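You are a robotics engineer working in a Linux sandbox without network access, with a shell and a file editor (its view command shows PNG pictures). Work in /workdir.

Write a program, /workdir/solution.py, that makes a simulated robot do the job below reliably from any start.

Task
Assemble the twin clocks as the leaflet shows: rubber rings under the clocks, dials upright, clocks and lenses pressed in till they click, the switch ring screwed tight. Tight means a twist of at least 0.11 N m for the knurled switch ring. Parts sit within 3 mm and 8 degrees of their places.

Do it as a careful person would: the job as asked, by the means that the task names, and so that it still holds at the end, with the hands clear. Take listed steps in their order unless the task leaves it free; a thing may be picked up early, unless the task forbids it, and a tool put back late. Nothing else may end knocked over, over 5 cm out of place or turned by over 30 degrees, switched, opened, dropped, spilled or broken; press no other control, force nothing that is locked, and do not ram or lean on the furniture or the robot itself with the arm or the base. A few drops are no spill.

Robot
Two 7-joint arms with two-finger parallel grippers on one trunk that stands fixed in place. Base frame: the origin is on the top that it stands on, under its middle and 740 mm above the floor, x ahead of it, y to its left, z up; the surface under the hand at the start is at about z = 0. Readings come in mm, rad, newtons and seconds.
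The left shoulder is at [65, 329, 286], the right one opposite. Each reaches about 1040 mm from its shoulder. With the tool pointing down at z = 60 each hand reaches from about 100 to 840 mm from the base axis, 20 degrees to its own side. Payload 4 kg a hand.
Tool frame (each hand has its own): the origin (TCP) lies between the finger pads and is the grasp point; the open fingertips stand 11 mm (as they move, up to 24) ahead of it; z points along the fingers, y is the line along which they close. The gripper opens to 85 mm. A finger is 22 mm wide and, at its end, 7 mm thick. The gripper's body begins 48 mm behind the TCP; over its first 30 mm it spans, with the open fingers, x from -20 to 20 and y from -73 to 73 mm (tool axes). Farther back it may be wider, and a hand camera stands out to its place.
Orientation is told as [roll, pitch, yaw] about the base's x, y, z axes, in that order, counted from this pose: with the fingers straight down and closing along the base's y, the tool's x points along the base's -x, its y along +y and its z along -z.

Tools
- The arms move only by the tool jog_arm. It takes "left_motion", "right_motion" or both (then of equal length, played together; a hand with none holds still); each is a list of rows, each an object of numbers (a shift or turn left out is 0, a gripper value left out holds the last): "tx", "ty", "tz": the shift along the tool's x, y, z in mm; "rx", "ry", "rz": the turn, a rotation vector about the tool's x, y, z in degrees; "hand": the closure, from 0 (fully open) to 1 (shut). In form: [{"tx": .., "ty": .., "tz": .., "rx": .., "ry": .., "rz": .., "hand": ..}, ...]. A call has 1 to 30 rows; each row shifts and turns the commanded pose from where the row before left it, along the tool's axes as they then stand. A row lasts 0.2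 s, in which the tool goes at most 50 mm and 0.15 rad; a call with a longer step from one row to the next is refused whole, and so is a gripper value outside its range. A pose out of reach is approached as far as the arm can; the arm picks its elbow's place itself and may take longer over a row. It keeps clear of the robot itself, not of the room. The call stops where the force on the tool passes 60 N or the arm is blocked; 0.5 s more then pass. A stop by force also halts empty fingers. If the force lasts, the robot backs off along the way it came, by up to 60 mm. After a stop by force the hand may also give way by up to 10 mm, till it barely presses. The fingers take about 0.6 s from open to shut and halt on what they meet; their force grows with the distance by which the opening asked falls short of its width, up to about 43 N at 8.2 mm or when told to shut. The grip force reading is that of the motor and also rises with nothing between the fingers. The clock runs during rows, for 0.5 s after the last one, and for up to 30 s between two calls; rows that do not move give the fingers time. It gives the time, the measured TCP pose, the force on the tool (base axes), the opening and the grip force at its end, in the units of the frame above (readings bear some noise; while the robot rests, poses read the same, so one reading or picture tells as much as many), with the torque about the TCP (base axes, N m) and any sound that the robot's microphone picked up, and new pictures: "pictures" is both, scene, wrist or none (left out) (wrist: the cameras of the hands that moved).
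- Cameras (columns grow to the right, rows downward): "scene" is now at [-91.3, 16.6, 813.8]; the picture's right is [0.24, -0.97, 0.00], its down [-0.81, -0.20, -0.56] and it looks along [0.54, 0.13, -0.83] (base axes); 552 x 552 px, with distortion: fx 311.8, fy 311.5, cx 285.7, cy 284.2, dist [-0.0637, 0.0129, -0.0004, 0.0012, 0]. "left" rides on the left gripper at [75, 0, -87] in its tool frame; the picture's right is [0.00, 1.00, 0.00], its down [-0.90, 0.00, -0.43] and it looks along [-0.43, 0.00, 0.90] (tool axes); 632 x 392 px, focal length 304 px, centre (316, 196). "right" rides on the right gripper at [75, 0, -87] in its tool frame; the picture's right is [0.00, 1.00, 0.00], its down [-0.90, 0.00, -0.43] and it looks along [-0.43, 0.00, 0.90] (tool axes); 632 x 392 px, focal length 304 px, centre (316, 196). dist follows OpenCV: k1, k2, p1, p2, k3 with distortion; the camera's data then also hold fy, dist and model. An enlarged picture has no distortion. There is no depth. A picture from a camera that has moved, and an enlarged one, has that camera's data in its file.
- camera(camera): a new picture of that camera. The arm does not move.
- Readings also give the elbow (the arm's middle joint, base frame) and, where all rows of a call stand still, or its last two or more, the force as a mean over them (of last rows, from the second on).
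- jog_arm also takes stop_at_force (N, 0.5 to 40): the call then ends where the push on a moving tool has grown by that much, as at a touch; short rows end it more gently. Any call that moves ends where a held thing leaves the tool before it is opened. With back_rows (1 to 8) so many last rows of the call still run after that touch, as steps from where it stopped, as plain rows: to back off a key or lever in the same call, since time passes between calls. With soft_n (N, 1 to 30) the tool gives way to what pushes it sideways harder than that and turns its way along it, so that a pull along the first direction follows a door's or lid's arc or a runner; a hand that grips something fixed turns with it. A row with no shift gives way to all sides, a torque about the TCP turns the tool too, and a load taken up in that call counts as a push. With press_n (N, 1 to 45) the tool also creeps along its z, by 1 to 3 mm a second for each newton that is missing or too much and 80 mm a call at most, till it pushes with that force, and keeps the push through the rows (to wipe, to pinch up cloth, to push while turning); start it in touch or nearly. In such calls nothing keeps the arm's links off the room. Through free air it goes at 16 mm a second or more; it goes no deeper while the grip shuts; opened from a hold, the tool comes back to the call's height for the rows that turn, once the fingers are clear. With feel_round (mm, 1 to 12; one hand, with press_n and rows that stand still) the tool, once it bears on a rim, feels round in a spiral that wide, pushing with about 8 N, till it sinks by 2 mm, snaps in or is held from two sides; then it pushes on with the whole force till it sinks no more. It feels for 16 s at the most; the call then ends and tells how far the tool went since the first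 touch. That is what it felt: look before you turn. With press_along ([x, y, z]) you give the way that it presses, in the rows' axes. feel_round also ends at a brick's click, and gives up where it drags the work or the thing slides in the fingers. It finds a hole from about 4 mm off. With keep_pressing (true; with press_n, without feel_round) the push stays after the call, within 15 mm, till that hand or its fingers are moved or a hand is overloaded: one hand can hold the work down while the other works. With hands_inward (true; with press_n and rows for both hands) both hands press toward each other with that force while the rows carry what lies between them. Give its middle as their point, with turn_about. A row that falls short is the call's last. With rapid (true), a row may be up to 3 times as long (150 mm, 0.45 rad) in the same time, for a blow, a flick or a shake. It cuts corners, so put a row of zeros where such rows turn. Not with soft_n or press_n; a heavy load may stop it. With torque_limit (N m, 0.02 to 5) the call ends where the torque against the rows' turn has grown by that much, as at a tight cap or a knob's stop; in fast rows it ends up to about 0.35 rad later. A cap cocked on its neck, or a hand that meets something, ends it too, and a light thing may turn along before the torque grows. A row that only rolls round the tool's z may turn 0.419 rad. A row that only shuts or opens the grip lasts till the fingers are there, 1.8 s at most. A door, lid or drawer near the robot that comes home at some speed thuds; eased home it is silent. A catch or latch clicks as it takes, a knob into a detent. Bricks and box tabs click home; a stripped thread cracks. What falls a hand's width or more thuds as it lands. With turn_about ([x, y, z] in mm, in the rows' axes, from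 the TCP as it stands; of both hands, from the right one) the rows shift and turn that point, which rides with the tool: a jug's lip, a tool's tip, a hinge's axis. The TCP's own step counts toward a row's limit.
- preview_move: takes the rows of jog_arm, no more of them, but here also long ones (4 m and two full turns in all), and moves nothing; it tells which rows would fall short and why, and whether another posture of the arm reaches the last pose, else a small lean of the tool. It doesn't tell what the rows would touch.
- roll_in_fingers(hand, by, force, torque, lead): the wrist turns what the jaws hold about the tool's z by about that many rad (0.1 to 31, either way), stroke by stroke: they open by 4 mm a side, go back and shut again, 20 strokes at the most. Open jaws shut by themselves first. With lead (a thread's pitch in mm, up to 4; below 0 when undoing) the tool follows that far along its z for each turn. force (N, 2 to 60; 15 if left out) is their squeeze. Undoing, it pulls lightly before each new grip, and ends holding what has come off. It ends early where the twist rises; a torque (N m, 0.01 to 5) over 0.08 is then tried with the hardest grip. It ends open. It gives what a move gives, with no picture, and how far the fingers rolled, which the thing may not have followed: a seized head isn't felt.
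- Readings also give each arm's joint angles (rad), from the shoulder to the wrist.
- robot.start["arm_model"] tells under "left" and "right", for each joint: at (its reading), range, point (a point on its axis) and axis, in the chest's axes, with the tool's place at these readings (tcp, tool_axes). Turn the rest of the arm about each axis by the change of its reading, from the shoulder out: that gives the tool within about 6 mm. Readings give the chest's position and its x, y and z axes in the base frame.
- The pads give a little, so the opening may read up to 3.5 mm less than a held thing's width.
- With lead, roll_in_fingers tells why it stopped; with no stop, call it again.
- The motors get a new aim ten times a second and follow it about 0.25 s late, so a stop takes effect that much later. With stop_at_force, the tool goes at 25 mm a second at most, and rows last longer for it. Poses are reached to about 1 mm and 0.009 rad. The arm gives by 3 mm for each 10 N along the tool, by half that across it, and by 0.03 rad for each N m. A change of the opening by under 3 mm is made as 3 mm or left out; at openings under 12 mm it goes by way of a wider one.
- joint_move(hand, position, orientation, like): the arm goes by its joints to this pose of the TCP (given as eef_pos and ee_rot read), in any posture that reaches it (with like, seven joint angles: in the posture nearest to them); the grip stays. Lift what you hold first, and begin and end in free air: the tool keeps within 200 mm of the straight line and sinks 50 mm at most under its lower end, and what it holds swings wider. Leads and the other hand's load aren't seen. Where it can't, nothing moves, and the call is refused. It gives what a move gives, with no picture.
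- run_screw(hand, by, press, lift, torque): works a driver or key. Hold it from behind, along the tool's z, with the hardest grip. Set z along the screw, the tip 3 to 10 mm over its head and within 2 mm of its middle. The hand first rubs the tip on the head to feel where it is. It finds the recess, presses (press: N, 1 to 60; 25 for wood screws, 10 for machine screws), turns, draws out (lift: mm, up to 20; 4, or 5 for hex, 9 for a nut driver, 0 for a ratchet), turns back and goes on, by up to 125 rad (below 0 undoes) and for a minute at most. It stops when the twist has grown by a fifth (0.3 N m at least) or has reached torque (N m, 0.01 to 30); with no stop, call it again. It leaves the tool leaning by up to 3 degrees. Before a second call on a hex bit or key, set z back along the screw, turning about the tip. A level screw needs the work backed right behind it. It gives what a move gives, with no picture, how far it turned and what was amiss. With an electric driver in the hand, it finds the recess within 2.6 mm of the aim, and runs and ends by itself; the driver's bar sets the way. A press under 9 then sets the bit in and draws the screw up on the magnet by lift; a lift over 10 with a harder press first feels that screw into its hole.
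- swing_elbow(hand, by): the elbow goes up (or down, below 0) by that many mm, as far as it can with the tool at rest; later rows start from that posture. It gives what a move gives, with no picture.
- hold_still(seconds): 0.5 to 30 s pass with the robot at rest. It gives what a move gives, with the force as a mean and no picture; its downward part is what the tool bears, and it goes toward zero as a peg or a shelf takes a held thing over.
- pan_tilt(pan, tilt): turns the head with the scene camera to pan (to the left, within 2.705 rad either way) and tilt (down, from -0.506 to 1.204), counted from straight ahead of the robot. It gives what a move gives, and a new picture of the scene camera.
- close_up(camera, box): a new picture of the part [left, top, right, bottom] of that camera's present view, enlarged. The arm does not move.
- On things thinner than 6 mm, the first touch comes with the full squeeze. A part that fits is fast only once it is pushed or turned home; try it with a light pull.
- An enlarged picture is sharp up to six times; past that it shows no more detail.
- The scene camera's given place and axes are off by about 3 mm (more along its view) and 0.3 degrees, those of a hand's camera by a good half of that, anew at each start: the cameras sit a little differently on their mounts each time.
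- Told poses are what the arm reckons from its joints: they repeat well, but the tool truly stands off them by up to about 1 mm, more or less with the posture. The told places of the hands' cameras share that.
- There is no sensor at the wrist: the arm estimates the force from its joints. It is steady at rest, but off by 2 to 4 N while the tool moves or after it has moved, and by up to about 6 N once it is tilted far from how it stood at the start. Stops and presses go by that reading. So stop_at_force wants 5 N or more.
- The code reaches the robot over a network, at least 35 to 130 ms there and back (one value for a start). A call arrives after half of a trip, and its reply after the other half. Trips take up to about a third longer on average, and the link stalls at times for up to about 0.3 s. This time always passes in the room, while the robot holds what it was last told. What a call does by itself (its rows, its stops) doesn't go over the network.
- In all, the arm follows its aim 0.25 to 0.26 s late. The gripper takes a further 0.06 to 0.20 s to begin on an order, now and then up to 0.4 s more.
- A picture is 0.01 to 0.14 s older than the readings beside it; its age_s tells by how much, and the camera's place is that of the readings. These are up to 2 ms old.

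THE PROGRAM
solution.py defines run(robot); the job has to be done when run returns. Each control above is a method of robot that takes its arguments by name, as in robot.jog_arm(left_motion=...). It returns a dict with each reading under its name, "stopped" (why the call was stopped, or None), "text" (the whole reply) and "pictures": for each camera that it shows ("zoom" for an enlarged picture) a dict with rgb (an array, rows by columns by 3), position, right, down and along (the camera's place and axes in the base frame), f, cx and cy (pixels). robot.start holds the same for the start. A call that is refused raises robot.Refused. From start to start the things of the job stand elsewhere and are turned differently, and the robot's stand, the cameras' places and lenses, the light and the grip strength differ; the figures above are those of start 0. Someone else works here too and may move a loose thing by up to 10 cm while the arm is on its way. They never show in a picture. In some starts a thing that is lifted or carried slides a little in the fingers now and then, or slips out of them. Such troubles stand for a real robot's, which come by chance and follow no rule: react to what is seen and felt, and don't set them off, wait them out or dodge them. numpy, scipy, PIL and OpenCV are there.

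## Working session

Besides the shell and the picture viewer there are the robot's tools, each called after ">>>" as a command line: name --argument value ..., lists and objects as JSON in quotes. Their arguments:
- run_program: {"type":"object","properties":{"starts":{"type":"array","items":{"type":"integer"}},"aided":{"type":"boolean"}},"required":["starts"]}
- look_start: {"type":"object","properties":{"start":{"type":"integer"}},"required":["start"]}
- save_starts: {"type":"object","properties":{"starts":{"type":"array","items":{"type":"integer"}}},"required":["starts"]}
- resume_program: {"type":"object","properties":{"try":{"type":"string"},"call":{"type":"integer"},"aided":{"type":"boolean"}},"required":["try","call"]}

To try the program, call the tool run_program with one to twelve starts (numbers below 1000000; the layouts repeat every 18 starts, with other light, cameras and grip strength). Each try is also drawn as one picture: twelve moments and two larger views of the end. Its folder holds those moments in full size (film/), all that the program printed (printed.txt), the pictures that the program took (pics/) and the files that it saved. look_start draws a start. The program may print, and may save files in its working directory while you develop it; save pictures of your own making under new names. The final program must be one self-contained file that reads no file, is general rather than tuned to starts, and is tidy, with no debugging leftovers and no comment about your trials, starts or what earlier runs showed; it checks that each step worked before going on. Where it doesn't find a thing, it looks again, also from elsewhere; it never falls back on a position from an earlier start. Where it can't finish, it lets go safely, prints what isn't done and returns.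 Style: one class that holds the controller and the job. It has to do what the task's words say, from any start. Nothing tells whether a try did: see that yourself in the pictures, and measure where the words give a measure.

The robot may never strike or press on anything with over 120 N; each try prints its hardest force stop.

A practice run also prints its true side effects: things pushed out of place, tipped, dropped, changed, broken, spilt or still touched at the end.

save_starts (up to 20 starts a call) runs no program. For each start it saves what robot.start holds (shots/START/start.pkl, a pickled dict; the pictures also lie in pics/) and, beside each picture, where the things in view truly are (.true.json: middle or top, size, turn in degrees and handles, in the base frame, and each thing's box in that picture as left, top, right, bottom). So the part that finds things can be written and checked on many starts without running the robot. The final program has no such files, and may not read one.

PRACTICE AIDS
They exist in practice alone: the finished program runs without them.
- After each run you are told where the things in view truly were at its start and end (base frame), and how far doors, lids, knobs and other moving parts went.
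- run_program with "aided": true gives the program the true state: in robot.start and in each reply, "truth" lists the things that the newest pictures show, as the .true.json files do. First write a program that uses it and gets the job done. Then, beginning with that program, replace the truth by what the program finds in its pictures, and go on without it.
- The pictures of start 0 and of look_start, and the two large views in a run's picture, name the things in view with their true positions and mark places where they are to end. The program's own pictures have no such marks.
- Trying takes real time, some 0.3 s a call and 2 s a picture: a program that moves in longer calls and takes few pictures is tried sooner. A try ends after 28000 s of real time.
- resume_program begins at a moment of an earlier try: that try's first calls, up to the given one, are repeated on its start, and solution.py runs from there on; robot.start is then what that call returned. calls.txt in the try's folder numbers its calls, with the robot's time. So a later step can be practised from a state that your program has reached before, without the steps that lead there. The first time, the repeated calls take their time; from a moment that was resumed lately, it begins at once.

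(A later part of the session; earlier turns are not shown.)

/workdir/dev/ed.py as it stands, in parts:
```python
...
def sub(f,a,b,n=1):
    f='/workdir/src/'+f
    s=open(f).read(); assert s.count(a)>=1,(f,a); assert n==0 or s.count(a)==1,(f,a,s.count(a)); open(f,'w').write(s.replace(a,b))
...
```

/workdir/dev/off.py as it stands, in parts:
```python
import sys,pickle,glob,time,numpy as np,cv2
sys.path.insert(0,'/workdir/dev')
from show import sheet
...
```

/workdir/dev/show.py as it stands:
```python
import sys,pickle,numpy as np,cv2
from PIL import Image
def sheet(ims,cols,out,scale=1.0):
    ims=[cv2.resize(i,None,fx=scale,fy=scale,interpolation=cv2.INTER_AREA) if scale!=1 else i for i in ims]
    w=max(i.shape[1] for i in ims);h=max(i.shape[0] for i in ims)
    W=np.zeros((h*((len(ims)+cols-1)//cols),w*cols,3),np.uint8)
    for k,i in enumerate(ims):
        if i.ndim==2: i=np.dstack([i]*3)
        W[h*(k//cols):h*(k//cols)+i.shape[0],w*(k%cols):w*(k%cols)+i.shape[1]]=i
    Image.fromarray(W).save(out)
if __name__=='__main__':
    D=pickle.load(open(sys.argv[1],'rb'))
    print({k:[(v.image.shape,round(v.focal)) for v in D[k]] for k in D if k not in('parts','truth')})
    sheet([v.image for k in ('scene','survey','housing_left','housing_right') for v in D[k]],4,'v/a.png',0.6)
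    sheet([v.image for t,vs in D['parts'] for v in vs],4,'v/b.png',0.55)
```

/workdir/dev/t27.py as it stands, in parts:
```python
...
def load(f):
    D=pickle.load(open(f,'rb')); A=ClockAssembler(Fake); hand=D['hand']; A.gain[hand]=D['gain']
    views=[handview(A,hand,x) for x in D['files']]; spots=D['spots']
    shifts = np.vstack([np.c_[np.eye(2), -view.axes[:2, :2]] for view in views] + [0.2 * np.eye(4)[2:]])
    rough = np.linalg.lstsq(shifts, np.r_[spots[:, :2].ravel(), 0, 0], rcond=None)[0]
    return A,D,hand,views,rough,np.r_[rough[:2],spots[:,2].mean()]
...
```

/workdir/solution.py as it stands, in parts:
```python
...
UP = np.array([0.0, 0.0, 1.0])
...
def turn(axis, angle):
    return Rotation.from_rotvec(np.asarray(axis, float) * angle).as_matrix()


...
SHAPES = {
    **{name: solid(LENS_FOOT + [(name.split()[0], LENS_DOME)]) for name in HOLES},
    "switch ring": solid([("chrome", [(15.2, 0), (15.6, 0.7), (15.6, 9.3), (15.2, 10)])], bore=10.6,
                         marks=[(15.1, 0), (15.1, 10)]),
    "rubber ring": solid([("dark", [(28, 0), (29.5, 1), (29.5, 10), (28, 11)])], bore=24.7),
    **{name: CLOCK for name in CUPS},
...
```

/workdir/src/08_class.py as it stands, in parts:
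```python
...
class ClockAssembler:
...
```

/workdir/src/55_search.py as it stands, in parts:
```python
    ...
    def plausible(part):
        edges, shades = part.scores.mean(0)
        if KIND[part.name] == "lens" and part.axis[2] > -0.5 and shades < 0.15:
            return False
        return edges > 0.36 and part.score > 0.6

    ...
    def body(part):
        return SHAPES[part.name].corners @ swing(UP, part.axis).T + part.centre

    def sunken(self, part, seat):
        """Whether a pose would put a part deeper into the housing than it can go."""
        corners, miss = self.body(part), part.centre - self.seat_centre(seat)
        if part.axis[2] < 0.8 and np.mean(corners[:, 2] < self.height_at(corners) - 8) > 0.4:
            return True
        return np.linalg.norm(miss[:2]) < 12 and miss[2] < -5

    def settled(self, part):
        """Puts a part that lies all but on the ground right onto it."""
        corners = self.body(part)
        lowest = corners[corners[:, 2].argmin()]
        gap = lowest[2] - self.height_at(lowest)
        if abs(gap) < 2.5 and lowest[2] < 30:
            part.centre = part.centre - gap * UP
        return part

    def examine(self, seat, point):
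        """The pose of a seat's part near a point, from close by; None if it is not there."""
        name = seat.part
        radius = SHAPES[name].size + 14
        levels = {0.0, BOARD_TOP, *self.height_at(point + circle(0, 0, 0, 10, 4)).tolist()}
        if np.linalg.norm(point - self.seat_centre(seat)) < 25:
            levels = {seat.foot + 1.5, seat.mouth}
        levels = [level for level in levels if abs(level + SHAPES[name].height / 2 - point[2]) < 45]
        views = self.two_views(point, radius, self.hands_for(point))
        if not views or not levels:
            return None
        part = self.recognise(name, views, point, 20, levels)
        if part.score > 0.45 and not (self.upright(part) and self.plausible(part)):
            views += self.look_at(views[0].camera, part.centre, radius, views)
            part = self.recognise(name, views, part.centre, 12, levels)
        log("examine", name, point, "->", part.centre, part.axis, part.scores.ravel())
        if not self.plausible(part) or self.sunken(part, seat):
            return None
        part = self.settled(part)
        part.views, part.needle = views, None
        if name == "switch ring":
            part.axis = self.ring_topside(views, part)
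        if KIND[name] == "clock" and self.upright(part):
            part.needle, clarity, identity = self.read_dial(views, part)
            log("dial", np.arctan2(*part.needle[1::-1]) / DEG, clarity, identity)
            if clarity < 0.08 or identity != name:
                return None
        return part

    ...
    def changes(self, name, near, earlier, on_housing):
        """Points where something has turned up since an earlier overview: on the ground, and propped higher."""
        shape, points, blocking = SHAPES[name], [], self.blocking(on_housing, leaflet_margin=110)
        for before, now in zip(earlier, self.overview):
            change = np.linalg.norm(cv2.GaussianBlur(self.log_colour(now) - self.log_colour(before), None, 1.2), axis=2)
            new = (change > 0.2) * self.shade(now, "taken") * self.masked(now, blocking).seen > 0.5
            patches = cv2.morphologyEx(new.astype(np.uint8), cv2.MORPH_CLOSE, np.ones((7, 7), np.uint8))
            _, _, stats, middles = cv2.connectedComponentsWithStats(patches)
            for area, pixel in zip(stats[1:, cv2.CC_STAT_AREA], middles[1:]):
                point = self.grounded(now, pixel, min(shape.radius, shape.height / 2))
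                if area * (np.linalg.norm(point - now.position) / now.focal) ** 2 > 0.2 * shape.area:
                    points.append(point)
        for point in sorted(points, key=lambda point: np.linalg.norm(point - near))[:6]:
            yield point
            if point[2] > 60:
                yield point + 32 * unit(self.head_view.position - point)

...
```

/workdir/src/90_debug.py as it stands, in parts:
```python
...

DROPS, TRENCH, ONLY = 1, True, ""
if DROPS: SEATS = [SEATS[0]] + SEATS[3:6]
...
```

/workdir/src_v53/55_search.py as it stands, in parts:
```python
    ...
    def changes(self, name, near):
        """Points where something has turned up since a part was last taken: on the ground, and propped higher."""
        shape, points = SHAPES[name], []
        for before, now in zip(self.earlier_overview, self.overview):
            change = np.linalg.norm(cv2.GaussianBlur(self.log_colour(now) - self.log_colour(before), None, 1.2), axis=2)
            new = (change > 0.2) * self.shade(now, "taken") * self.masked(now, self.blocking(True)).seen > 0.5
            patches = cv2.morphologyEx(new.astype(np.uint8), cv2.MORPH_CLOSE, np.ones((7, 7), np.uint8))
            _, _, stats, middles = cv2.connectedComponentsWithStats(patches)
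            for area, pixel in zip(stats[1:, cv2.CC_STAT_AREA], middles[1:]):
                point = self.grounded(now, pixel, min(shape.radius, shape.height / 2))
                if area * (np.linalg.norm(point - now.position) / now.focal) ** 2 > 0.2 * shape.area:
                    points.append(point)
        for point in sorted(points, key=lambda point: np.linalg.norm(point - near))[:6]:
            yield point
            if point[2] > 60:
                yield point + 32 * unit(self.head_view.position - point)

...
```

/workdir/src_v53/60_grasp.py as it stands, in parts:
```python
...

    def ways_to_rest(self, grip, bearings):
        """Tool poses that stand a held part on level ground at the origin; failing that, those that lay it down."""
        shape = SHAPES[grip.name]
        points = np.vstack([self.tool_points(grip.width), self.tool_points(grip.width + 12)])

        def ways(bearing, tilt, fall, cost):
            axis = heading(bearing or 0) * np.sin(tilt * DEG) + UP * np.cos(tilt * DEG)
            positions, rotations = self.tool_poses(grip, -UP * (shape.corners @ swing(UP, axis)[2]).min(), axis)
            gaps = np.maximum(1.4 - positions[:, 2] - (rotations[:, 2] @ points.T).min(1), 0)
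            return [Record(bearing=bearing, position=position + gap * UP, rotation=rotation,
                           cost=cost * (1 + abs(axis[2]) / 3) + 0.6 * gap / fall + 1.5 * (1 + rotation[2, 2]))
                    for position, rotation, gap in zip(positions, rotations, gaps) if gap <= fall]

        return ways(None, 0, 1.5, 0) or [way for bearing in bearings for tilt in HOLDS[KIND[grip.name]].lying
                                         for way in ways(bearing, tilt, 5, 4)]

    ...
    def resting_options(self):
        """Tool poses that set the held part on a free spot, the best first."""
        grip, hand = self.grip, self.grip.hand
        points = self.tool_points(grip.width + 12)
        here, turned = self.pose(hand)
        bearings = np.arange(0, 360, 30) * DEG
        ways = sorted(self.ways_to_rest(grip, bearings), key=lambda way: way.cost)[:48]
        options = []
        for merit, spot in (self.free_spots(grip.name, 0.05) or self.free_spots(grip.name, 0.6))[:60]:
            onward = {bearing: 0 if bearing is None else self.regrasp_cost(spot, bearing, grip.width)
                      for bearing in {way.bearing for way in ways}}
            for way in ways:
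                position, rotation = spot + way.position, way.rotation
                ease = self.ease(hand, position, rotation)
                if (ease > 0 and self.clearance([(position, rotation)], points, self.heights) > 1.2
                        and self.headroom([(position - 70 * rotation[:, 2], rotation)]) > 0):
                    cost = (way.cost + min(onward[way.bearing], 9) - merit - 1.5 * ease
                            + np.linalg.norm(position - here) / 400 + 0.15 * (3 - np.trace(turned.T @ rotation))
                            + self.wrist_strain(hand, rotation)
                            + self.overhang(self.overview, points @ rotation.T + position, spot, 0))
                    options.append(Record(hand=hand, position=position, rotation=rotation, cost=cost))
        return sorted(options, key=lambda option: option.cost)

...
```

```bash
cd /workdir; grep -n "examine\|Setback\|rake\|-----" runs/055_start90014/log.txt | cut -c1-220 | head -90
```

```text
5:----- green lens 45.4
7:examine green lens [172.47 212.93  33.  ] -> [167.49 210.84  30.  ] [ 0. -0.  1.] [0.64 0.41 0.63 0.36]
14:Setback DROP green lens pick [384.  27. 139.] housing [115. -22. 139.]
15:Setback LANDED []
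16:Setback: injected 
18:----- green lens 77.2
20:examine green lens [340.56  21.73 109.  ] -> [346.87  19.47 119.38] [-0.31 -0.18 -0.93] [ 0.23 -0.26  0.22 -0.35]
21:examine green lens [323.41  21.27 136.01] -> [344.     1.36 157.49] [ 0.19 -0.38 -0.9 ] [ 0.07 -0.04  0.03 -0.11]
22:examine green lens [383.54  27.12  12.  ] -> [396.2   21.33  11.91] [ 0.31  0.21 -0.93] [0.91 0.1  0.62 0.3  0.66 0.31]
37:----- green lens 141.9
39:examine green lens [341.87 267.73  33.  ] -> [348.76 274.66  27.02] [-0.48 -0.85  0.21] [0.6  0.42 0.6  0.47 0.62 0.45]
52:----- green lens 187.4
54:examine green lens [ 205.55 -195.92   33.  ] -> [ 207.8  -196.09   30.  ] [-0. -0.  1.] [0.58 0.37 0.71 0.4 ]
70:----- switch ring 228.2
72:examine switch ring [ 216.02 -130.91   25.  ] -> [ 215.46 -129.94   23.  ] [-0. -0.  1.] [0.79 0.45 0.39 0.38]
80:Setback DROP switch ring pick [374.  93. 133.] housing [106.  42. 133.]
81:Setback LANDED []
82:Setback: injected 
84:----- switch ring 261.7
86:examine switch ring [415.66  76.88   3.  ] -> [396.3   86.89   9.05] [-0.27 -0.08  0.96] [0.63 0.46 0.5  0.4  0.62 0.42]
94:rake left [396.3  57.   27.1] [ 0. 60.  0.] False [ 0.  0. -1.] [-0. -1.  0.]
100:raked [397.5  56.2  30.3]
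101:----- switch ring 305.3
103:examine switch ring [327.57  75.92 105.  ] -> [334.36  79.92  77.03] [ 0.58 -0.81  0.01] [0.23 0.4  0.45 0.38 0.2  0.46]
104:examine switch ring [310.91  73.34 132.2 ] -> [304.73  83.95  96.06] [-0.58 -0.81 -0.02] [0.28 0.42 0.18 0.45 0.23 0.42]
105:examine switch ring [274.77 111.72  69.  ] -> [280.08  97.3   80.38] [-0.97 -0.26  0.02] [0.2  0.36 0.14 0.38 0.2  0.45]
106:examine switch ring [260.33 107.79  97.28] -> [284.14  90.26  89.45] [0.93 0.38 0.02] [0.28 0.39 0.21 0.37 0.19 0.43]
107:examine switch ring [325.39  21.02 105.  ] -> [301.7    9.57 102.98] [-0.7   0.39  0.6 ] [0.22 0.44 0.3  0.41 0.26 0.39]
108:examine switch ring [308.74  20.58 132.32] -> [312.03  13.02 112.71] [-0.27  0.76  0.59] [0.37 0.39 0.2  0.26 0.15 0.38]
110:examine switch ring [396.3  146.89   9.14] -> [420.21 137.31  12.72] [ 0.15 -0.99 -0.01] [0.6  0.35 0.64 0.37 0.01 0.36]
112:examine switch ring [186.27 291.26  31.  ] -> [188.79 296.66  49.32] [0.   0.77 0.63] [0.51 0.   0.08 0.01]
113:examine switch ring [210.38 194.64  39.  ] -> [190.72 198.34  41.85] [ 1.   -0.   -0.09] [0.21 0.   0.44 0.  ]
114:examine switch ring [228.4 535.9  13. ] -> [216.98 556.08  17.08] [-0.95  0.31  0.02] [0.01 0.   0.01 0.  ]
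116:examine switch ring [339.93  49.11  77.  ] -> [317.68  30.76  77.89] [ 0.01  1.   -0.03] [0.25 0.4  0.22 0.46 0.39 0.36]
117:examine switch ring [421.72  76.18   5.  ] -> [425.46  95.78  34.82] [ 1.   -0.04 -0.04] [0.24 0.41 0.18 0.39 0.39 0.39]
118:examine switch ring [426.23  30.22   5.  ] -> [432.23   0.11  20.14] [-1.    0.01  0.03] [0.48 0.34 0.5  0.37 0.15 0.45]
132:Setback: the fingers did not close on the switch ring 
133:----- switch ring 453.6
135:examine switch ring [457.83 -42.08  49.  ] -> [455.39 -20.99  57.59] [-1.    0.06 -0.01] [0.18 0.45 0.25 0.39 0.38 0.37]
136:examine switch ring [441.9   71.96  45.  ] -> [431.89  92.32  37.93] [ 0.96  0.28 -0.01] [0.34 0.37 0.23 0.34 0.3  0.39]
137:examine switch ring [430.12 141.63  35.  ] -> [438.38 143.13  29.28] [ 0.28 -0.96 -0.09] [0.02 0.49 0.15 0.41 0.63 0.36]
138:examine switch ring [ 476.27 -146.17   67.  ] -> [ 492.83 -155.42   81.6 ] [-1.   -0.03  0.06] [0.37 0.47 0.27 0.34 0.56 0.38]
139:examine switch ring [ 456.8  -140.89   91.84] -> [ 479.78 -152.8   101.89] [-1.   -0.09 -0.04] [0.02 0.33 0.41 0.37 0.45 0.44]
140:examine switch ring [ 495.29 -201.81   95.  ] -> [ 501.33 -213.57   82.86] [-1.   -0.01  0.04] [0.24 0.43 0.66 0.39 0.5  0.44]
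141:examine switch ring [ 475.21 -194.66  118.87] -> [ 495.68 -213.55   92.42] [-0.78 -0.24  0.58] [0.62 0.45 0.41 0.35 0.35 0.4 ]
149:rake right [ 491.73 -209.58  133.8 ] [-60.   0.   0.] True [-0.15  0.27 -0.95] [0.02 0.96 0.27]
151:raked [ 429.7 -209.8   95.4]
152:----- switch ring 542.0
154:examine switch ring [ 463.23 -103.79   49.  ] -> [472.66 -96.06  68.88] [ 0.57  0.82 -0.  ] [0.11 0.44 0.27 0.43 0.09 0.43]
155:examine switch ring [449.04   9.01  49.  ] -> [439.12   4.43  19.23] [-1.    0.04  0.05] [0.51 0.37 0.27 0.33 0.2  0.49]
156:examine switch ring [426.18  41.2    3.  ] -> [429.26  52.53  14.81] [ 0.86  0.5  -0.01] [0.16 0.45 0.17 0.32 0.36 0.36]
157:examine switch ring [457.49  71.17  73.  ] -> [443.99  54.05  44.86] [-0.93 -0.36 -0.  ] [0.25 0.4  0.26 0.38 0.21 0.45]
160:examine switch ring [438.11  69.03  98.37] -> [451.1   82.78 101.13] [-0.95 -0.3  -0.01] [0.22 0.44 0.25 0.33 0.2  0.4 ]
162:examine switch ring [439.48  97.35  41.  ] -> [420.44 100.29  10.17] [ 1.   -0.03  0.04] [0.35 0.38 0.46 0.37 0.21 0.36]
163:examine switch ring [511.   480.48   7.  ] -> [531.35 485.58  34.79] [ 1.   -0.    0.02] [0.11 0.42 0.05 0.23 0.57 0.3 ]
164:examine switch ring [186.3  291.36  31.  ] -> [183.35 293.95  36.55] [ 0.2  -0.78  0.59] [0.19 0.01 0.23 0.  ]
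165:examine switch ring [210.4  194.72  39.  ] -> [210.44 193.97  23.49] [0.21 0.24 0.95] [0.27 0.   0.19 0.  ]
167:examine switch ring [338.54  48.9   77.  ] -> [329.    66.02  88.47] [ 0.29 -0.96  0.02] [0.06 0.39 0.48 0.36 0.12 0.44]
170:examine switch ring [443.79  80.77  45.  ] -> [430.25  98.31  36.  ] [ 1.   -0.02  0.04] [0.29 0.38 0.35 0.41 0.22 0.35]
171:examine switch ring [460.4  -57.39  51.  ] -> [455.65 -27.09  42.32] [ 1.   -0.    0.03] [0.49 0.36 0.4  0.37 0.26 0.4 ]
172:examine switch ring [195.23 435.43   5.  ] -> [187.91 452.51  12.45] [-0.58 -0.81 -0.03] [0.01 0.   0.01 0.  ]
177:examine switch ring [ 54.04 465.96   5.  ] -> [ 54.98 484.06  16.03] [-0.55  0.62  0.55] [0.01 0.   0.   0.  ]
178:examine switch ring [234.83 537.47   5.  ] -> [214.64 542.16  23.68] [-0.31  0.95 -0.03] [0.01 0.   0.01 0.  ]
179:examine switch ring [350.49 114.43 107.  ] -> [333.4   97.09 107.93] [ 0.72 -0.36  0.59] [0.22 0.41 0.18 0.46 0.27 0.39]
181:examine switch ring [499.33 154.06 113.  ] -> [515.63 165.64  70.11] [-0.  1.  0.] [0.09 0.38 0.14 0.48]
182:examine switch ring [399.55  91.11   7.  ] -> [396.14  91.03   5.  ] [0. 0. 1.] [0.58 0.46 0.78 0.45]
190:rake right [396.14  63.44  27.1 ] [ 0. 60.  0.] False [ 0.  0. -1.] [-1.  0.  0.]
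191:raked [396.2 120.   27.1]
192:----- switch ring 813.0
194:examine switch ring [423.28  80.83  13.  ] -> [434.13  93.8   27.44] [-1.  0.  0.] [0.2  0.43 0.43 0.35 0.27 0.36]
195:examine switch ring [439.44  96.32  45.  ] -> [450.5   77.2   40.04] [-1.    0.06  0.  ] [0.45 0.36 0.3  0.37 0.08 0.43]
196:examine switch ring [460.06  91.38  83.  ] -> [460.08  93.98  80.93] [ 1.   -0.03  0.02] [0.23 0.38 0.39 0.39 0.18 0.34]
197:examine switch ring [440.48  88.53 108.15] -> [457.17  90.6   75.79] [-1.   -0.05  0.05] [0.26 0.36 0.34 0.33 0.47 0.36]
198:examine switch ring [451.34  54.12  61.  ] -> [457.68  60.57  73.63] [0.97 0.26 0.01] [0.42 0.39 0.2  0.37 0.27 0.4 ]
199:examine switch ring [396.14 151.03   5.  ] -> [395.16 148.03   5.  ] [0. 0. 1.] [0.79 0.45 0.59 0.45]
206:rake left [395.54 122.69  29.84] [15.53 57.96  0.  ] False [-0.15 -0.27 -0.95] [-0.24 -0.92  0.3 ]
209:raked [411.  177.7  29.2]
210:----- switch ring 903.7
212:examine switch ring [404.71 205.7    7.  ] -> [403.39 206.7    5.  ] [ 0. -0.  1.] [0.65 0.45 0.68 0.45]
228:----- switch ring 949.0
230:examine switch ring [ 210.23 -107.77   31.  ] -> [ 209.37 -105.88   34.61] [ 0.51 -0.86 -0.  ] [0.41 0.38 0.49 0.45 0.49 0.45]
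247:----- rubber ring under the black clock 993.8
249:examine rubber ring [277.14 297.26  23.  ] -> [276.87 296.7   23.5 ] [0. 0. 1.] [0.91 0.53 0.89 0.48]
255:Setback DROP rubber ring pick [406.  81. 134.] housing [137.  30. 134.]
256:Setback LANDED []
257:Setback: injected 
259:----- rubber ring under the black clock 1029.8
261:examine rubber ring [417.51  62.04   5.  ] -> [401.67  62.84  15.68] [ 0.35 -0.01  0.94] [0.82 0.55 0.74 0.54 0.76 0.48]
277:----- rubber ring under the white clock 1074.6
279:examine rubber ring [310.45 192.82  23.  ] -> [309.53 192.99  23.5 ] [0. 0. 1.] [0.9  0.49 0.93 0.49]
```

```bash
cd /workdir; cat > /tmp/e.py <<'EOF'
import sys
sys.path.insert(0,'/workdir/dev')
from ed import sub
sub('55_search.py','''        shape, points, blocking = SHAPES[name], [], self.blocking(on_housing, leaflet_margin=110)
''','''        shape, points = SHAPES[name], []
        blocking = self.blocking(on_housing, leaflet_margin=110 if shape.size > 25 else 0)
''')
sub('55_search.py','''    def settled(self, part):''','''    def printed(self, part):
        """Whether a fit is likelier a drawing on the leaflet than a part that has come to rest before it."""
        corners = (self.body(part) - [*self.leaflet[:2], 0]) @ turn(UP, self.leaflet[2])
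        if corners[:, 0].max() < -10 or np.abs(corners[:, 1]).min() > 214:
            return False
        behind_foot, _, height = corners[corners[:, 2].argmin()]
        return (behind_foot > 0 and height > 6) or part.scores[:, 0].mean() < 0.45

    def settled(self, part):''')
sub('55_search.py','''        if not self.plausible(part) or self.sunken(part, seat):''','''        if not self.plausible(part) or self.sunken(part, seat) or self.printed(part):''')
sub('60_grasp.py','''    def ways_to_rest(self, grip, bearings):''','''    def ways_to_rest(self, grip, bearings, longest_fall=5):''')
sub('60_grasp.py','''for way in ways(bearing, tilt, 5, 4)]''','''for way in ways(bearing, tilt, longest_fall, 4)]''')
sub('60_grasp.py','''        ways = sorted(self.ways_to_rest(grip, bearings), key=lambda way: way.cost)[:48]
''','''        ways = next(filter(None, (self.ways_to_rest(grip, bearings, fall) for fall in (5, 9, 18))), [])
        ways = sorted(ways, key=lambda way: way.cost)[:48]
''')
EOF
python /tmp/e.py; sh build.sh; cd dev; cat off.py | head -40; cd ..; python - <<'EOF'
import solution as s
for n,sh in s.SHAPES.items(): print(n, sh.size, sh.radius, sh.height)
EOF
grep -n "board \[" runs/055_start90014/log.txt | head -2; grep -n -i "leaflet" runs/055_start90014/log.txt | head; ls runs/055_start90028 | head -30; grep -n "Setback\|grasp\|in hand" runs/055_start90028/log.txt | cut -c1-200 | head -20
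```

```text
import sys,pickle,glob,time,numpy as np,cv2
sys.path.insert(0,'/workdir/dev')
from show import sheet
np.set_printoptions(precision=2,suppress=True,linewidth=220)
exec(''.join(open(f).read() for f in sorted(glob.glob('/workdir/src/[0-8]*.py'))),globals())
HOUSING=housing_model()
def log(*a): pass
save=truly=log
class Fake: start={}
STARTS=(0,1,2,6,7,8,9,10,11,12,13,15,17)
def data(s):
    D=pickle.load(open(f'/workdir/data/{s}.pkl','rb'))
    for v in [v for k in ('scene','survey','housing_left','housing_right') for v in D[k]]+[v for t,vs in D['parts'] for v in vs]: v.aim=np.eye(3); v.seen=np.ones(v.image.shape[:2],np.float32)
    for v in D['survey']: v.seen[232:]=0
    return D
def dots(im,U,c=(255,0,0),r=1.0):
    im=np.ascontiguousarray(np.clip(im,0,255).astype(np.uint8))
    for u in U:
        if np.abs(u).max()<5000: cv2.circle(im,(int(round(u[0]*16)),int(round(u[1]*16))),int(r*16),c,-1,cv2.LINE_AA,4)
    return im
def true(D,name): return [t for t in D['truth'] if name in t['name']]
NAME={'green lamp lens':'green lens','orange lamp lens':'orange lens','blue lamp lens':'blue lens','rubber mounting ring':'rubber ring','knurled switch ring':'switch ring','black speedometer':'black clock','white rev counter':'white clock'}
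def calibrated(s):
    A=ClockAssembler(Fake); D=data(s); T=true(D,'housing')[0]; H=np.r_[T['centre'][:2],(T['yaw']+90)*DEG]
    for hand in HANDS:
        vs=D['housing_'+hand]; A.balance(vs)
        g,q=A.fit_flat(vs,HOUSING,H,(4,3,2,1.5,1,1),0.4,mount_slack=(2,2,2,.003,.003,.003))
    A.housing=g; A.balance(D['scene'][:1])
    for v in D['survey']+[v for t,vs in D['parts'] for v in vs]: A.remount(v,A.mount[v.camera])
    return A,D
def overlay(A,v,fit,size=200):
    sh=SHAPES[fit.name]; w=A.redrawn(v,fit.centre,sh.size*1.4,sh.size*2.8/size); fr=swing(UP,fit.axis)
    P,_=A.outline(sh,(w.position-fit.centre)@fr)
    return dots(w.image,A.project(w,P@fr.T+fit.centre),r=.7)
def benched(s):
    A,D=calibrated(s); full=D['scene'][0]; zs=D['scene'][1:]
    h,_=A.spot_flat(zs,HOUSING,A.housing,30,A.housing[2]+np.arange(-6,7,3)*DEG,1.5)
    A.mount['scene'][:3]+=np.r_[A.housing[:2]-h[:2],0]@zs[0].told[1]
    for v in zs: A.remount(v,A.mount['scene'])
    h,q=A.fit_flat(zs,HOUSING,A.housing,(7,6,4,3,2,1.5),0.8,slack=(1e-3,1e-3,1e-5),mount_slack=(3,3,4,.005,.005,.005))
green lens 15.0 9.0 24.0
orange lens 15.0 9.0 24.0
blue lens 15.0 9.0 24.0
switch ring 16.38169710378018 15.6 10.0
rubber ring 30.008332176247315 29.5 11.0
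black clock 36.65092086155544 27.7 48.0
white clock 36.65092086155544 27.7 48.0
8:board [269.76  49.54  -0.  ] housing [268.24  49.62  -0.  ]
23:board [269.76  49.54  -0.  ] housing [268.24  49.62  -0.  ]
001_fetch.pk2
002_confirm.pkl
003_fetch.pk2
004_confirm.pkl
005_inhand.pkl
006_inhand.pkl
007_inhand.pkl
008_inhand.pkl
009_inhand.pkl
010_inhand.pkl
011_inhand.pkl
012_inhand.pkl
013_inhand.pkl
014_inhand.pkl
015_inhand.pkl
016_inhand.pkl
017_inhand.pkl
018_inhand.pkl
019_inhand.pkl
020_inhand.pkl
021_inhand.pkl
022_inhand.pkl
023_inhand.pkl
024_inhand.pkl
025_inhand.pkl
026_inhand.pkl
027_inhand.pkl
028_inhand.pkl
029_inhand.pkl
030_inhand.pkl
10:grasp right [ 0.    0.   24.36] [ 0.  0. -1.] tool z [-0.  0. -1.] x [-0.45  0.89  0.  ] 34.6 0.0
14:Setback DROP green lens pick [387. -17. 140.] housing [118. -17. 140.]
15:Setback LANDED []
16:Setback: injected 
24:grasp left [-4.75  0.   19.19] [-0.5   0.    0.87] tool z [-0.1  -0.07 -0.99] x [-0.79 -0.6   0.12] 34.6 6.61
29:in hand [ 0.   -0.21  0.01] [0.23 0.16] lower [-0.14 -0.    2.65] 0.29
30:Setback: there is no place in reach to set the green lens down 
35:in hand [-0.19 -0.42 -0.13] [0.57 0.23] lower [-0.22 -0.05  2.85] 0.35
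36:Setback: there is no place in reach to set the green lens down 
41:in hand [-0.27 -0.31 -0.09] [0.59 0.23] lower [-0.17 -0.03  2.91] 0.31
42:Setback: there is no place in reach to set the green lens down 
47:in hand [-0.27 -0.31 -0.12] [0.59 0.23] lower [-0.06 -0.02  2.78] 0.31
48:Setback: there is no place in reach to set the green lens down 
53:in hand [-0.33 -0.27 -0.12] [0.59 0.23] lower [-0.19 -0.02  2.83] 0.31
54:Setback: there is no place in reach to set the green lens down 
59:in hand [-0.33 -0.28 -0.13] [0.6  0.23] lower [-0.18 -0.03  2.79] 0.3
60:Setback: there is no place in reach to set the green lens down 
65:in hand [-0.32 -0.28 -0.14] [0.6  0.22] lower [-1.   -0.02  1.56] 0.65
66:Setback: there is no place in reach to set the green lens down 
71:in hand [-0.33 -0.28 -0.13] [0.59 0.23] lower [-0.16 -0.02  2.78] 0.31
```

```bash
cd /workdir/dev; cat > t60.py <<'EOF'
from off import *
import __main__
keep,seat,part=pickle.load(open('/workdir/runs/055_start90028/003_fetch.pk2','rb'))
A=ClockAssembler(Fake); vars(A).update(keep)
print('leaflet',A.leaflet)
for dz in (0,-1,-2,-3.5):
  for dx in (0,1.5):
    g=Record(name='green lens',centre=np.array([-4.75+dx,0,19.19+dz]),axis=np.array([-0.5,0,0.866]),width=17.6,hand='left',for_fitting=False,needle=None)
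    A.grip=g; t=time.time()
    o=A.resting_options()
    print(dz,dx,[len(A.ways_to_rest(g,[0],f)) for f in (5,9,18)],len(o),o[0].position if o else None, round(time.time()-t,1))
EOF
python t60.py
```

```text
leaflet [436.63  30.33  -0.03]
0 0 [1, 1, 9] 209 [300.94 144.45  45.13] 0.5
0 1.5 [1, 3, 9] 210 [299.79 144.45  45.13] 0.4
-1 0 [0, 1, 9] 210 [300.3  144.45  45.13] 0.4
-1 1.5 [1, 1, 9] 211 [299.15 144.45  45.13] 0.4
-2 0 [0, 1, 9] 211 [299.66 144.45  45.13] 0.4
-2 1.5 [0, 1, 9] 214 [298.51 144.45  45.13] 0.4
-3.5 0 [0, 1, 9] 213 [298.69 144.45  45.13] 0.4
-3.5 1.5 [0, 1, 9] 215 [297.54 144.45  45.13] 0.4
```

```bash
cd /workdir; sed -i 's/^DROPS, TRENCH, ONLY = 1, True, ""/DROPS, TRENCH, ONLY = 0, True, ""/' src/90_debug.py; python final.py; cp solution.py final_v56.py; rm -rf src_v56; cp -r src src_v56; python -c "import solution"; python -m pyflakes solution.py 2>/dev/null; wc solution.py
```

```text
2046 lines; long: []
debug left: []
attrs never read: set()
  2046  13140 113579 solution.py
```

>>> run_program --starts '[90036,90037,90038,90039,90040,90041,90042,90043,90044,90045]'

```text
start 90036: the program ran to its end; ended at 716 s after 509 calls; force stops 0; side effects: none; picture: runs/056_start90036/film.png
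truly, at the start (base frame, mm): clock housing middle [319.0, 150.0, 59.0], turned -90.0 degrees; rubber mounting ring middle [411.0, 402.0, 24.0], turned 107.0 degrees; rubber mounting ring middle [361.0, 293.0, 24.0], turned -90.0 degrees; green lamp lens middle [261.0, 340.0, 30.0], turned -90.0 degrees; orange lamp lens middle [326.0, 361.0, 30.0], turned 124.0 degrees; black speedometer middle [345.0, -94.0, 42.0], turned -141.0 degrees; white rev counter middle [366.0, 5.0, 42.0], turned -115.0 degrees; knurled switch ring middle [266.0, -30.0, 23.0], turned -90.0 degrees; clocks leaflet middle [580.0, 183.0, 133.0], turned -88.0 degrees; clock parts board middle [321.0, 150.0, 13.0], turned -90.0 degrees; water tub middle [516.0, 650.0, 28.0], turned -90.0 degrees
truly, at the end (base frame, mm): clock housing middle [319.0, 150.0, 59.0], turned -90.0 degrees; rubber mounting ring middle [369.0, 200.0, 100.0], turned 108.0 degrees; rubber mounting ring middle [369.0, 100.0, 100.0], turned -113.0 degrees; green lamp lens middle [303.0, 186.0, 79.0], turned -151.0 degrees; orange lamp lens middle [303.0, 150.0, 79.0], turned -146.0 degrees; blue lamp lens middle [303.0, 114.0, 79.0], turned -99.0 degrees; black speedometer middle [369.0, 200.0, 95.0], turned -90.0 degrees; white rev counter middle [369.0, 100.0, 95.0], turned -90.0 degrees; knurled switch ring middle [252.0, 150.0, 91.0], turned -83.0 degrees; yellow duster middle [359.0, -393.0, 22.0], its own corners [[418.0, -370.0, 5.0], [465.0, -434.0, 17.0], [309.0, -335.0, 43.0], [354.0, -303.0, 1.0]], 20% lying open; water tub middle [516.0, 650.0, 28.0], turned -90.0 degrees; clock parts board middle [321.0, 150.0, 13.0], turned -90.0 degrees; clocks leaflet middle [580.0, 183.0, 133.0], turned -88.0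 degrees
The twin clocks are assembled.

start 90037: the program ran to its end; ended at 468 s after 329 calls; force stops 0; side effects: none; picture: runs/056_start90037/film.png
truly, at the start (base frame, mm): clock housing middle [319.0, 50.0, 59.0], turned -90.0 degrees; rubber mounting ring middle [317.0, 300.0, 24.0], turned -7.0 degrees; rubber mounting ring middle [405.0, 210.0, 24.0], turned 53.0 degrees; green lamp lens middle [261.0, 240.0, 30.0], turned -90.0 degrees; orange lamp lens middle [330.0, 212.0, 30.0], turned 90.0 degrees; blue lamp lens middle [175.0, 286.0, 12.0], turned -112.0 degrees; black speedometer middle [371.0, -194.0, 42.0], turned 28.0 degrees; white rev counter middle [366.0, -95.0, 42.0], turned -115.0 degrees; knurled switch ring middle [266.0, -130.0, 23.0], turned -90.0 degrees; clocks leaflet middle [592.0, 95.0, 133.0], turned -91.0 degrees; clock parts board middle [321.0, 50.0, 13.0], turned -90.0 degrees; water tub middle [516.0, 550.0, 28.0], turned -90.0 degrees
truly, at the end (base frame, mm): clock housing middle [319.0, 50.0, 59.0], turned -90.0 degrees; rubber mounting ring middle [369.0, 101.0, 100.0], turned -34.0 degrees; rubber mounting ring middle [369.0, 0.0, 100.0], turned -38.0 degrees; green lamp lens middle [303.0, 86.0, 79.0], turned -179.0 degrees; orange lamp lens middle [303.0, 50.0, 79.0], turned -2.0 degrees; blue lamp lens middle [303.0, 14.0, 79.0], turned -112.0 degrees; black speedometer middle [369.0, 100.0, 95.0], turned -90.0 degrees; white rev counter middle [369.0, 0.0, 95.0], turned -90.0 degrees; knurled switch ring middle [252.0, 50.0, 91.0], turned -60.0 degrees; yellow duster middle [359.0, -493.0, 22.0], its own corners [[418.0, -470.0, 5.0], [465.0, -534.0, 17.0], [309.0, -435.0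, 43.0], [354.0, -403.0, 1.0]], 20% lying open; water tub middle [516.0, 550.0, 28.0], turned -90.0 degrees
The twin clocks are assembled.

start 90038: the program ran to its end; ended at 763 s after 489 calls; force stops 0; side effects: none; picture: runs/056_start90038/film.png
truly, at the start (base frame, mm): clock housing middle [319.0, 50.0, 59.0], turned -90.0 degrees; rubber mounting ring middle [361.0, 285.0, 24.0], turned -90.0 degrees; rubber mounting ring middle [361.0, 193.0, 24.0], turned -90.0 degrees; green lamp lens middle [195.0, 220.0, 9.0], turned 99.0 degrees; orange lamp lens middle [193.0, 191.0, 9.0], turned -89.0 degrees; blue lamp lens middle [261.0, 285.0, 30.0], turned -90.0 degrees; black speedometer middle [410.0, -200.0, 42.0], turned 141.0 degrees; white rev counter middle [415.0, -94.0, 42.0], turned 116.0 degrees; knurled switch ring middle [266.0, -130.0, 23.0], turned -90.0 degrees; clocks leaflet middle [598.0, 56.0, 133.0], turned -95.0 degrees; clock parts board middle [321.0, 50.0, 13.0], turned -90.0 degrees; yellow duster middle [359.0, -493.0, 22.0], its own corners [[418.0, -470.0, 5.0], [465.0, -534.0, 17.0], [309.0, -435.0, 43.0], [354.0, -403.0, 1.0]], 20% lying open
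truly, at the end (base frame, mm): clock housing middle [323.0, 54.0, 59.0], turned -87.0 degrees; rubber mounting ring middle [371.0, 107.0, 100.0], turned -89.0 degrees; rubber mounting ring middle [376.0, 7.0, 100.0], turned -90.0 degrees; green lamp lens middle [305.0, 89.0, 79.0], turned -136.0 degrees; orange lamp lens middle [307.0, 53.0, 79.0], turned 95.0 degrees; blue lamp lens middle [309.0, 17.0, 79.0], turned -120.0 degrees; black speedometer middle [370.0, 107.0, 95.0], turned -87.0 degrees; white rev counter middle [376.0, 7.0, 95.0], turned -87.0 degrees; knurled switch ring middle [256.0, 51.0, 91.0], turned -62.0 degrees; yellow duster middle [359.0, -493.0, 22.0], its own corners [[418.0, -470.0, 5.0], [465.0, -534.0, 17.0], [309.0, -435.0, 43.0], [354.0, -403.0, 1.0]], 20% lying open; water tub middle [516.0, 550.0, 28.0], turned -90.0 degrees
The twin clocks are assembled.

start 90039: the program ran to its end; ended at 525 s after 349 calls; force stops 0; side effects: none; picture: runs/056_start90039/film.png
truly, at the start (base frame, mm): clock housing middle [319.0, 150.0, 59.0], turned -90.0 degrees; rubber mounting ring middle [361.0, 385.0, 24.0], turned -90.0 degrees; rubber mounting ring middle [361.0, 293.0, 24.0], turned -90.0 degrees; green lamp lens middle [222.0, 316.0, 30.0], turned -88.0 degrees; orange lamp lens middle [295.0, 329.0, 30.0], turned 93.0 degrees; blue lamp lens middle [214.0, 387.0, 30.0], turned 89.0 degrees; black speedometer middle [394.0, -95.0, 42.0], turned -53.0 degrees; white rev counter middle [413.0, 6.0, 42.0], turned 3.0 degrees; knurled switch ring middle [266.0, -30.0, 23.0], turned -90.0 degrees; water tub middle [516.0, 650.0, 28.0], turned -90.0 degrees; clocks leaflet middle [574.0, 182.0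, 133.0], turned -90.0 degrees; clock parts board middle [321.0, 150.0, 13.0], turned -90.0 degrees
truly, at the end (base frame, mm): clock housing middle [319.0, 150.0, 59.0], turned -90.0 degrees; rubber mounting ring middle [370.0, 101.0, 100.0], turned -149.0 degrees; rubber mounting ring middle [369.0, 201.0, 100.0], turned -89.0 degrees; green lamp lens middle [303.0, 186.0, 79.0], turned -177.0 degrees; orange lamp lens middle [303.0, 150.0, 79.0], turned 3.0 degrees; blue lamp lens middle [303.0, 114.0, 79.0], turned 72.0 degrees; black speedometer middle [369.0, 201.0, 95.0], turned -89.0 degrees; white rev counter middle [369.0, 101.0, 95.0], turned -89.0 degrees; knurled switch ring middle [252.0, 150.0, 91.0], turned -148.0 degrees; yellow duster middle [359.0, -393.0, 22.0], its own corners [[418.0, -370.0, 5.0], [465.0, -434.0, 17.0], [309.0, -335.0, 43.0], [354.0, -303.0, 1.0]], 20% lying open; water tub middle [516.0, 650.0, 28.0], turned -90.0 degrees; clock parts board middle [321.0, 150.0, 13.0], turned -90.0 degrees; clocks leaflet middle [574.0, 182.0, 133.0], turned -90.0 degrees
The twin clocks are assembled.

start 90040: the program ran to its end; ended at 454 s after 325 calls; force stops 0; side effects: none; picture: runs/056_start90040/film.png
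truly, at the start (base frame, mm): clock housing middle [319.0, 0.0, 59.0], turned -90.0 degrees; rubber mounting ring middle [399.0, 237.0, 24.0], turned 86.0 degrees; rubber mounting ring middle [361.0, 143.0, 24.0], turned -90.0 degrees; green lamp lens middle [300.0, 169.0, 30.0], turned -172.0 degrees; orange lamp lens middle [216.0, 192.0, 30.0], turned 150.0 degrees; blue lamp lens middle [261.0, 235.0, 30.0], turned -90.0 degrees; black speedometer middle [343.0, -250.0, 42.0], turned 154.0 degrees; white rev counter middle [366.0, -145.0, 42.0], turned -115.0 degrees; knurled switch ring middle [266.0, -180.0, 23.0], turned -90.0 degrees; clocks leaflet middle [564.0, -71.0, 133.0], turned -86.0 degrees; clock parts board middle [321.0, 0.0, 13.0], turned -90.0 degrees
truly, at the end (base frame, mm): clock housing middle [319.0, 0.0, 59.0], turned -90.0 degrees; rubber mounting ring middle [369.0, 50.0, 100.0], turned 86.0 degrees; rubber mounting ring middle [368.0, -50.0, 100.0], turned -88.0 degrees; green lamp lens middle [303.0, 36.0, 79.0], turned 98.0 degrees; orange lamp lens middle [303.0, 0.0, 79.0], turned 61.0 degrees; blue lamp lens middle [303.0, -36.0, 79.0], turned -120.0 degrees; black speedometer middle [369.0, 50.0, 95.0], turned -89.0 degrees; white rev counter middle [369.0, -50.0, 95.0], turned -90.0 degrees; knurled switch ring middle [252.0, 0.0, 91.0], turned -63.0 degrees; yellow duster middle [359.0, -543.0, 22.0], its own corners [[418.0, -520.0, 5.0], [465.0, -584.0, 17.0], [309.0, -485.0, 43.0], [354.0, -453.0, 1.0]], 20% lying open; water tub middle [516.0, 500.0, 28.0], turned -90.0 degrees
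The twin clocks are assembled.

start 90041: the program ran to its end; ended at 463 s after 313 calls; force stops 0; side effects: none; picture: runs/056_start90041/film.png
truly, at the start (base frame, mm): clock housing middle [319.0, 50.0, 59.0], turned -90.0 degrees; rubber mounting ring middle [381.0, 292.0, 24.0], turned -78.0 degrees; rubber mounting ring middle [361.0, 193.0, 24.0], turned -90.0 degrees; green lamp lens middle [216.0, 229.0, 30.0], turned 87.0 degrees; orange lamp lens middle [289.0, 195.0, 30.0], turned -173.0 degrees; blue lamp lens middle [261.0, 285.0, 30.0], turned -90.0 degrees; black speedometer middle [348.0, -189.0, 42.0], turned -102.0 degrees; white rev counter middle [428.0, -112.0, 42.0], turned -13.0 degrees; knurled switch ring middle [266.0, -130.0, 23.0], turned -90.0 degrees; clock parts board middle [321.0, 50.0, 13.0], turned -90.0 degrees; clocks leaflet middle [589.0, 55.0, 133.0], turned -93.0 degrees
truly, at the end (base frame, mm): clock housing middle [319.0, 50.0, 59.0], turned -90.0 degrees; rubber mounting ring middle [369.0, 100.0, 100.0], turned -77.0 degrees; rubber mounting ring middle [370.0, 0.0, 100.0], turned -90.0 degrees; green lamp lens middle [303.0, 86.0, 79.0], turned -4.0 degrees; orange lamp lens middle [303.0, 50.0, 79.0], turned 97.0 degrees; blue lamp lens middle [303.0, 14.0, 79.0], turned -122.0 degrees; black speedometer middle [369.0, 100.0, 95.0], turned -90.0 degrees; white rev counter middle [369.0, 0.0, 95.0], turned -89.0 degrees; knurled switch ring middle [252.0, 50.0, 91.0], turned -91.0 degrees; yellow duster middle [359.0, -493.0, 22.0], its own corners [[418.0, -470.0, 5.0], [465.0, -534.0, 17.0], [309.0, -435.0, 43.0], [354.0, -403.0, 1.0]], 20% lying open; water tub middle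 [516.0, 550.0, 28.0], turned -90.0 degrees
The twin clocks are assembled.

start 90042: the program ran to its end; ended at 559 s after 412 calls; force stops 0; side effects: none; picture: runs/056_start90042/film.png
truly, at the start (base frame, mm): clock housing middle [294.0, 35.0, 59.0], turned 75.0 degrees; rubber mounting ring middle [339.0, 280.0, 24.0], turned 149.0 degrees; rubber mounting ring middle [384.0, 197.0, 24.0], turned 177.0 degrees; green lamp lens middle [223.0, 245.0, 30.0], turned -92.0 degrees; orange lamp lens middle [222.0, 200.0, 30.0], turned -92.0 degrees; blue lamp lens middle [131.0, 287.0, 12.0], turned -123.0 degrees; black speedometer middle [229.0, -195.0, 42.0], turned 13.0 degrees; white rev counter middle [424.0, -163.0, 27.0], turned 92.0 degrees; knurled switch ring middle [217.0, -125.0, 23.0], turned -92.0 degrees; clocks leaflet middle [549.0, 162.0, 133.0], turned -85.0 degrees; clock parts board middle [277.0, 53.0, 13.0], turned -92.0 degrees
truly, at the end (base frame, mm): clock housing middle [295.0, 35.0, 59.0], turned 75.0 degrees; rubber mounting ring middle [234.0, 0.0, 100.0], turned -123.0 degrees; rubber mounting ring middle [259.0, 96.0, 100.0], turned 176.0 degrees; green lamp lens middle [301.0, -4.0, 79.0], turned -91.0 degrees; orange lamp lens middle [310.0, 31.0, 79.0], turned -62.0 degrees; blue lamp lens middle [320.0, 66.0, 79.0], turned -102.0 degrees; black speedometer middle [234.0, 0.0, 95.0], turned 75.0 degrees; white rev counter middle [259.0, 96.0, 95.0], turned 75.0 degrees; knurled switch ring middle [360.0, 18.0, 91.0], turned -91.0 degrees; yellow duster middle [309.0, -493.0, 22.0], its own corners [[368.0, -470.0, 5.0], [415.0, -534.0, 17.0], [259.0, -435.0, 43.0], [304.0, -403.0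, 1.0]], 20% lying open; water tub middle [466.0, 550.0, 28.0], turned -90.0 degrees
The twin clocks are assembled.

start 90043: the program ran to its end; ended at 501 s after 340 calls; force stops 0; side effects: none; picture: runs/056_start90043/film.png
truly, at the start (base frame, mm): clock housing middle [319.0, 100.0, 59.0], turned -90.0 degrees; rubber mounting ring middle [425.0, 341.0, 24.0], turned 117.0 degrees; rubber mounting ring middle [361.0, 243.0, 24.0], turned -90.0 degrees; green lamp lens middle [309.0, 344.0, 30.0], turned -165.0 degrees; orange lamp lens middle [296.0, 303.0, 30.0], turned 44.0 degrees; blue lamp lens middle [199.0, 301.0, 12.0], turned -140.0 degrees; black speedometer middle [309.0, -148.0, 42.0], turned 79.0 degrees; white rev counter middle [464.0, -44.0, 30.0], turned 160.0 degrees; knurled switch ring middle [266.0, -80.0, 23.0], turned -90.0 degrees; clocks leaflet middle [586.0, 104.0, 133.0], turned -89.0 degrees; clock parts board middle [321.0, 100.0, 13.0], turned -90.0 degrees
truly, at the end (base frame, mm): clock housing middle [319.0, 100.0, 59.0], turned -90.0 degrees; rubber mounting ring middle [370.0, 50.0, 100.0], turned 88.0 degrees; rubber mounting ring middle [369.0, 151.0, 100.0], turned -92.0 degrees; green lamp lens middle [303.0, 136.0, 79.0], turned -165.0 degrees; orange lamp lens middle [303.0, 100.0, 79.0], turned 14.0 degrees; blue lamp lens middle [303.0, 64.0, 79.0], turned -140.0 degrees; black speedometer middle [369.0, 150.0, 95.0], turned -90.0 degrees; white rev counter middle [369.0, 50.0, 95.0], turned -90.0 degrees; knurled switch ring middle [252.0, 100.0, 91.0], turned -90.0 degrees; yellow duster middle [359.0, -443.0, 22.0], its own corners [[418.0, -420.0, 5.0], [465.0,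 -484.0, 17.0], [309.0, -385.0, 43.0], [354.0, -353.0, 1.0]], 20% lying open; water tub middle [516.0, 600.0, 28.0], turned -90.0 degrees
The twin clocks are assembled.

start 90044: the program ran to its end; ended at 583 s after 394 calls; force stops 0; side effects: none; picture: runs/056_start90044/film.png
truly, at the start (base frame, mm): clock housing middle [267.0, 62.0, 59.0], turned -85.0 degrees; rubber mounting ring middle [255.0, 310.0, 24.0], turned -40.0 degrees; rubber mounting ring middle [370.0, 245.0, 21.0], turned 9.0 degrees; green lamp lens middle [261.0, 226.0, 30.0], turned 154.0 degrees; orange lamp lens middle [135.0, 194.0, 12.0], turned -130.0 degrees; blue lamp lens middle [149.0, 258.0, 30.0], turned -58.0 degrees; black speedometer middle [306.0, -187.0, 42.0], turned 23.0 degrees; white rev counter middle [326.0, -79.0, 42.0], turned -110.0 degrees; knurled switch ring middle [229.0, -122.0, 23.0], turned -85.0 degrees; clocks leaflet middle [537.0, 73.0, 133.0], turned -85.0 degrees; clock parts board middle [269.0, 62.0, 13.0], turned -85.0 degrees; yellow duster middle [309.0, -443.0, 22.0], its own corners [[368.0, -420.0, 5.0], [415.0, -484.0, 17.0], [259.0, -385.0, 43.0], [304.0, -353.0, 1.0]], 20% lying open
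truly, at the end (base frame, mm): clock housing middle [267.0, 62.0, 59.0], turned -85.0 degrees; rubber mounting ring middle [313.0, 116.0, 100.0], turned -98.0 degrees; rubber mounting ring middle [321.0, 16.0, 100.0], turned -29.0 degrees; green lamp lens middle [248.0, 97.0, 79.0], turned 64.0 degrees; orange lamp lens middle [251.0, 61.0, 79.0], turned -130.0 degrees; blue lamp lens middle [254.0, 25.0, 79.0], turned -58.0 degrees; black speedometer middle [313.0, 116.0, 95.0], turned -85.0 degrees; white rev counter middle [321.0, 16.0, 95.0], turned -85.0 degrees; knurled switch ring middle [200.0, 57.0, 91.0], turned -60.0 degrees; yellow duster middle [309.0, -443.0, 22.0], its own corners [[368.0, -420.0, 5.0], [415.0, -484.0, 17.0], [259.0, -385.0, 43.0], [304.0, -353.0, 1.0]], 20% lying open; water tub middle [466.0, 600.0, 28.0], turned -90.0 degrees
The twin clocks are assembled.

start 90045: the program ran to its end; ended at 638 s after 474 calls; force stops 0; side effects: none; picture: runs/056_start90045/film.png
truly, at the start (base frame, mm): clock housing middle [269.0, 150.0, 59.0], turned -90.0 degrees; rubber mounting ring middle [311.0, 385.0, 24.0], turned -90.0 degrees; rubber mounting ring middle [311.0, 293.0, 24.0], turned -90.0 degrees; black speedometer middle [316.0, -75.0, 42.0], turned -70.0 degrees; white rev counter middle [409.0, 10.0, 31.0], turned -180.0 degrees; knurled switch ring middle [216.0, -30.0, 23.0], turned -90.0 degrees; clocks leaflet middle [549.0, 163.0, 133.0], turned -96.0 degrees; clock parts board middle [271.0, 150.0, 13.0], turned -90.0 degrees; water tub middle [466.0, 650.0, 28.0], turned -90.0 degrees
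truly, at the end (base frame, mm): clock housing middle [269.0, 150.0, 59.0], turned -90.0 degrees; rubber mounting ring middle [319.0, 101.0, 100.0], turned -177.0 degrees; rubber mounting ring middle [318.0, 200.0, 100.0], turned -92.0 degrees; green lamp lens middle [253.0, 186.0, 79.0], turned -171.0 degrees; orange lamp lens middle [253.0, 150.0, 79.0], turned -176.0 degrees; blue lamp lens middle [253.0, 114.0, 79.0], turned -86.0 degrees; black speedometer middle [319.0, 200.0, 95.0], turned -90.0 degrees; white rev counter middle [319.0, 100.0, 95.0], turned -89.0 degrees; knurled switch ring middle [202.0, 150.0, 91.0], turned -117.0 degrees; water tub middle [466.0, 650.0, 28.0], turned -90.0 degrees; yellow duster middle [309.0, -393.0, 22.0], its own corners [[368.0, -370.0, 5.0], [415.0, -434.0, 17.0], [259.0, -335.0, 43.0], [304.0, -303.0, 1.0]], 20% lying open; clock parts board middle [271.0, 150.0, 13.0], turned -90.0 degrees; clocks leaflet middle [549.0, 163.0, 133.0], turned -96.0 degrees
The twin clocks are assembled.
```

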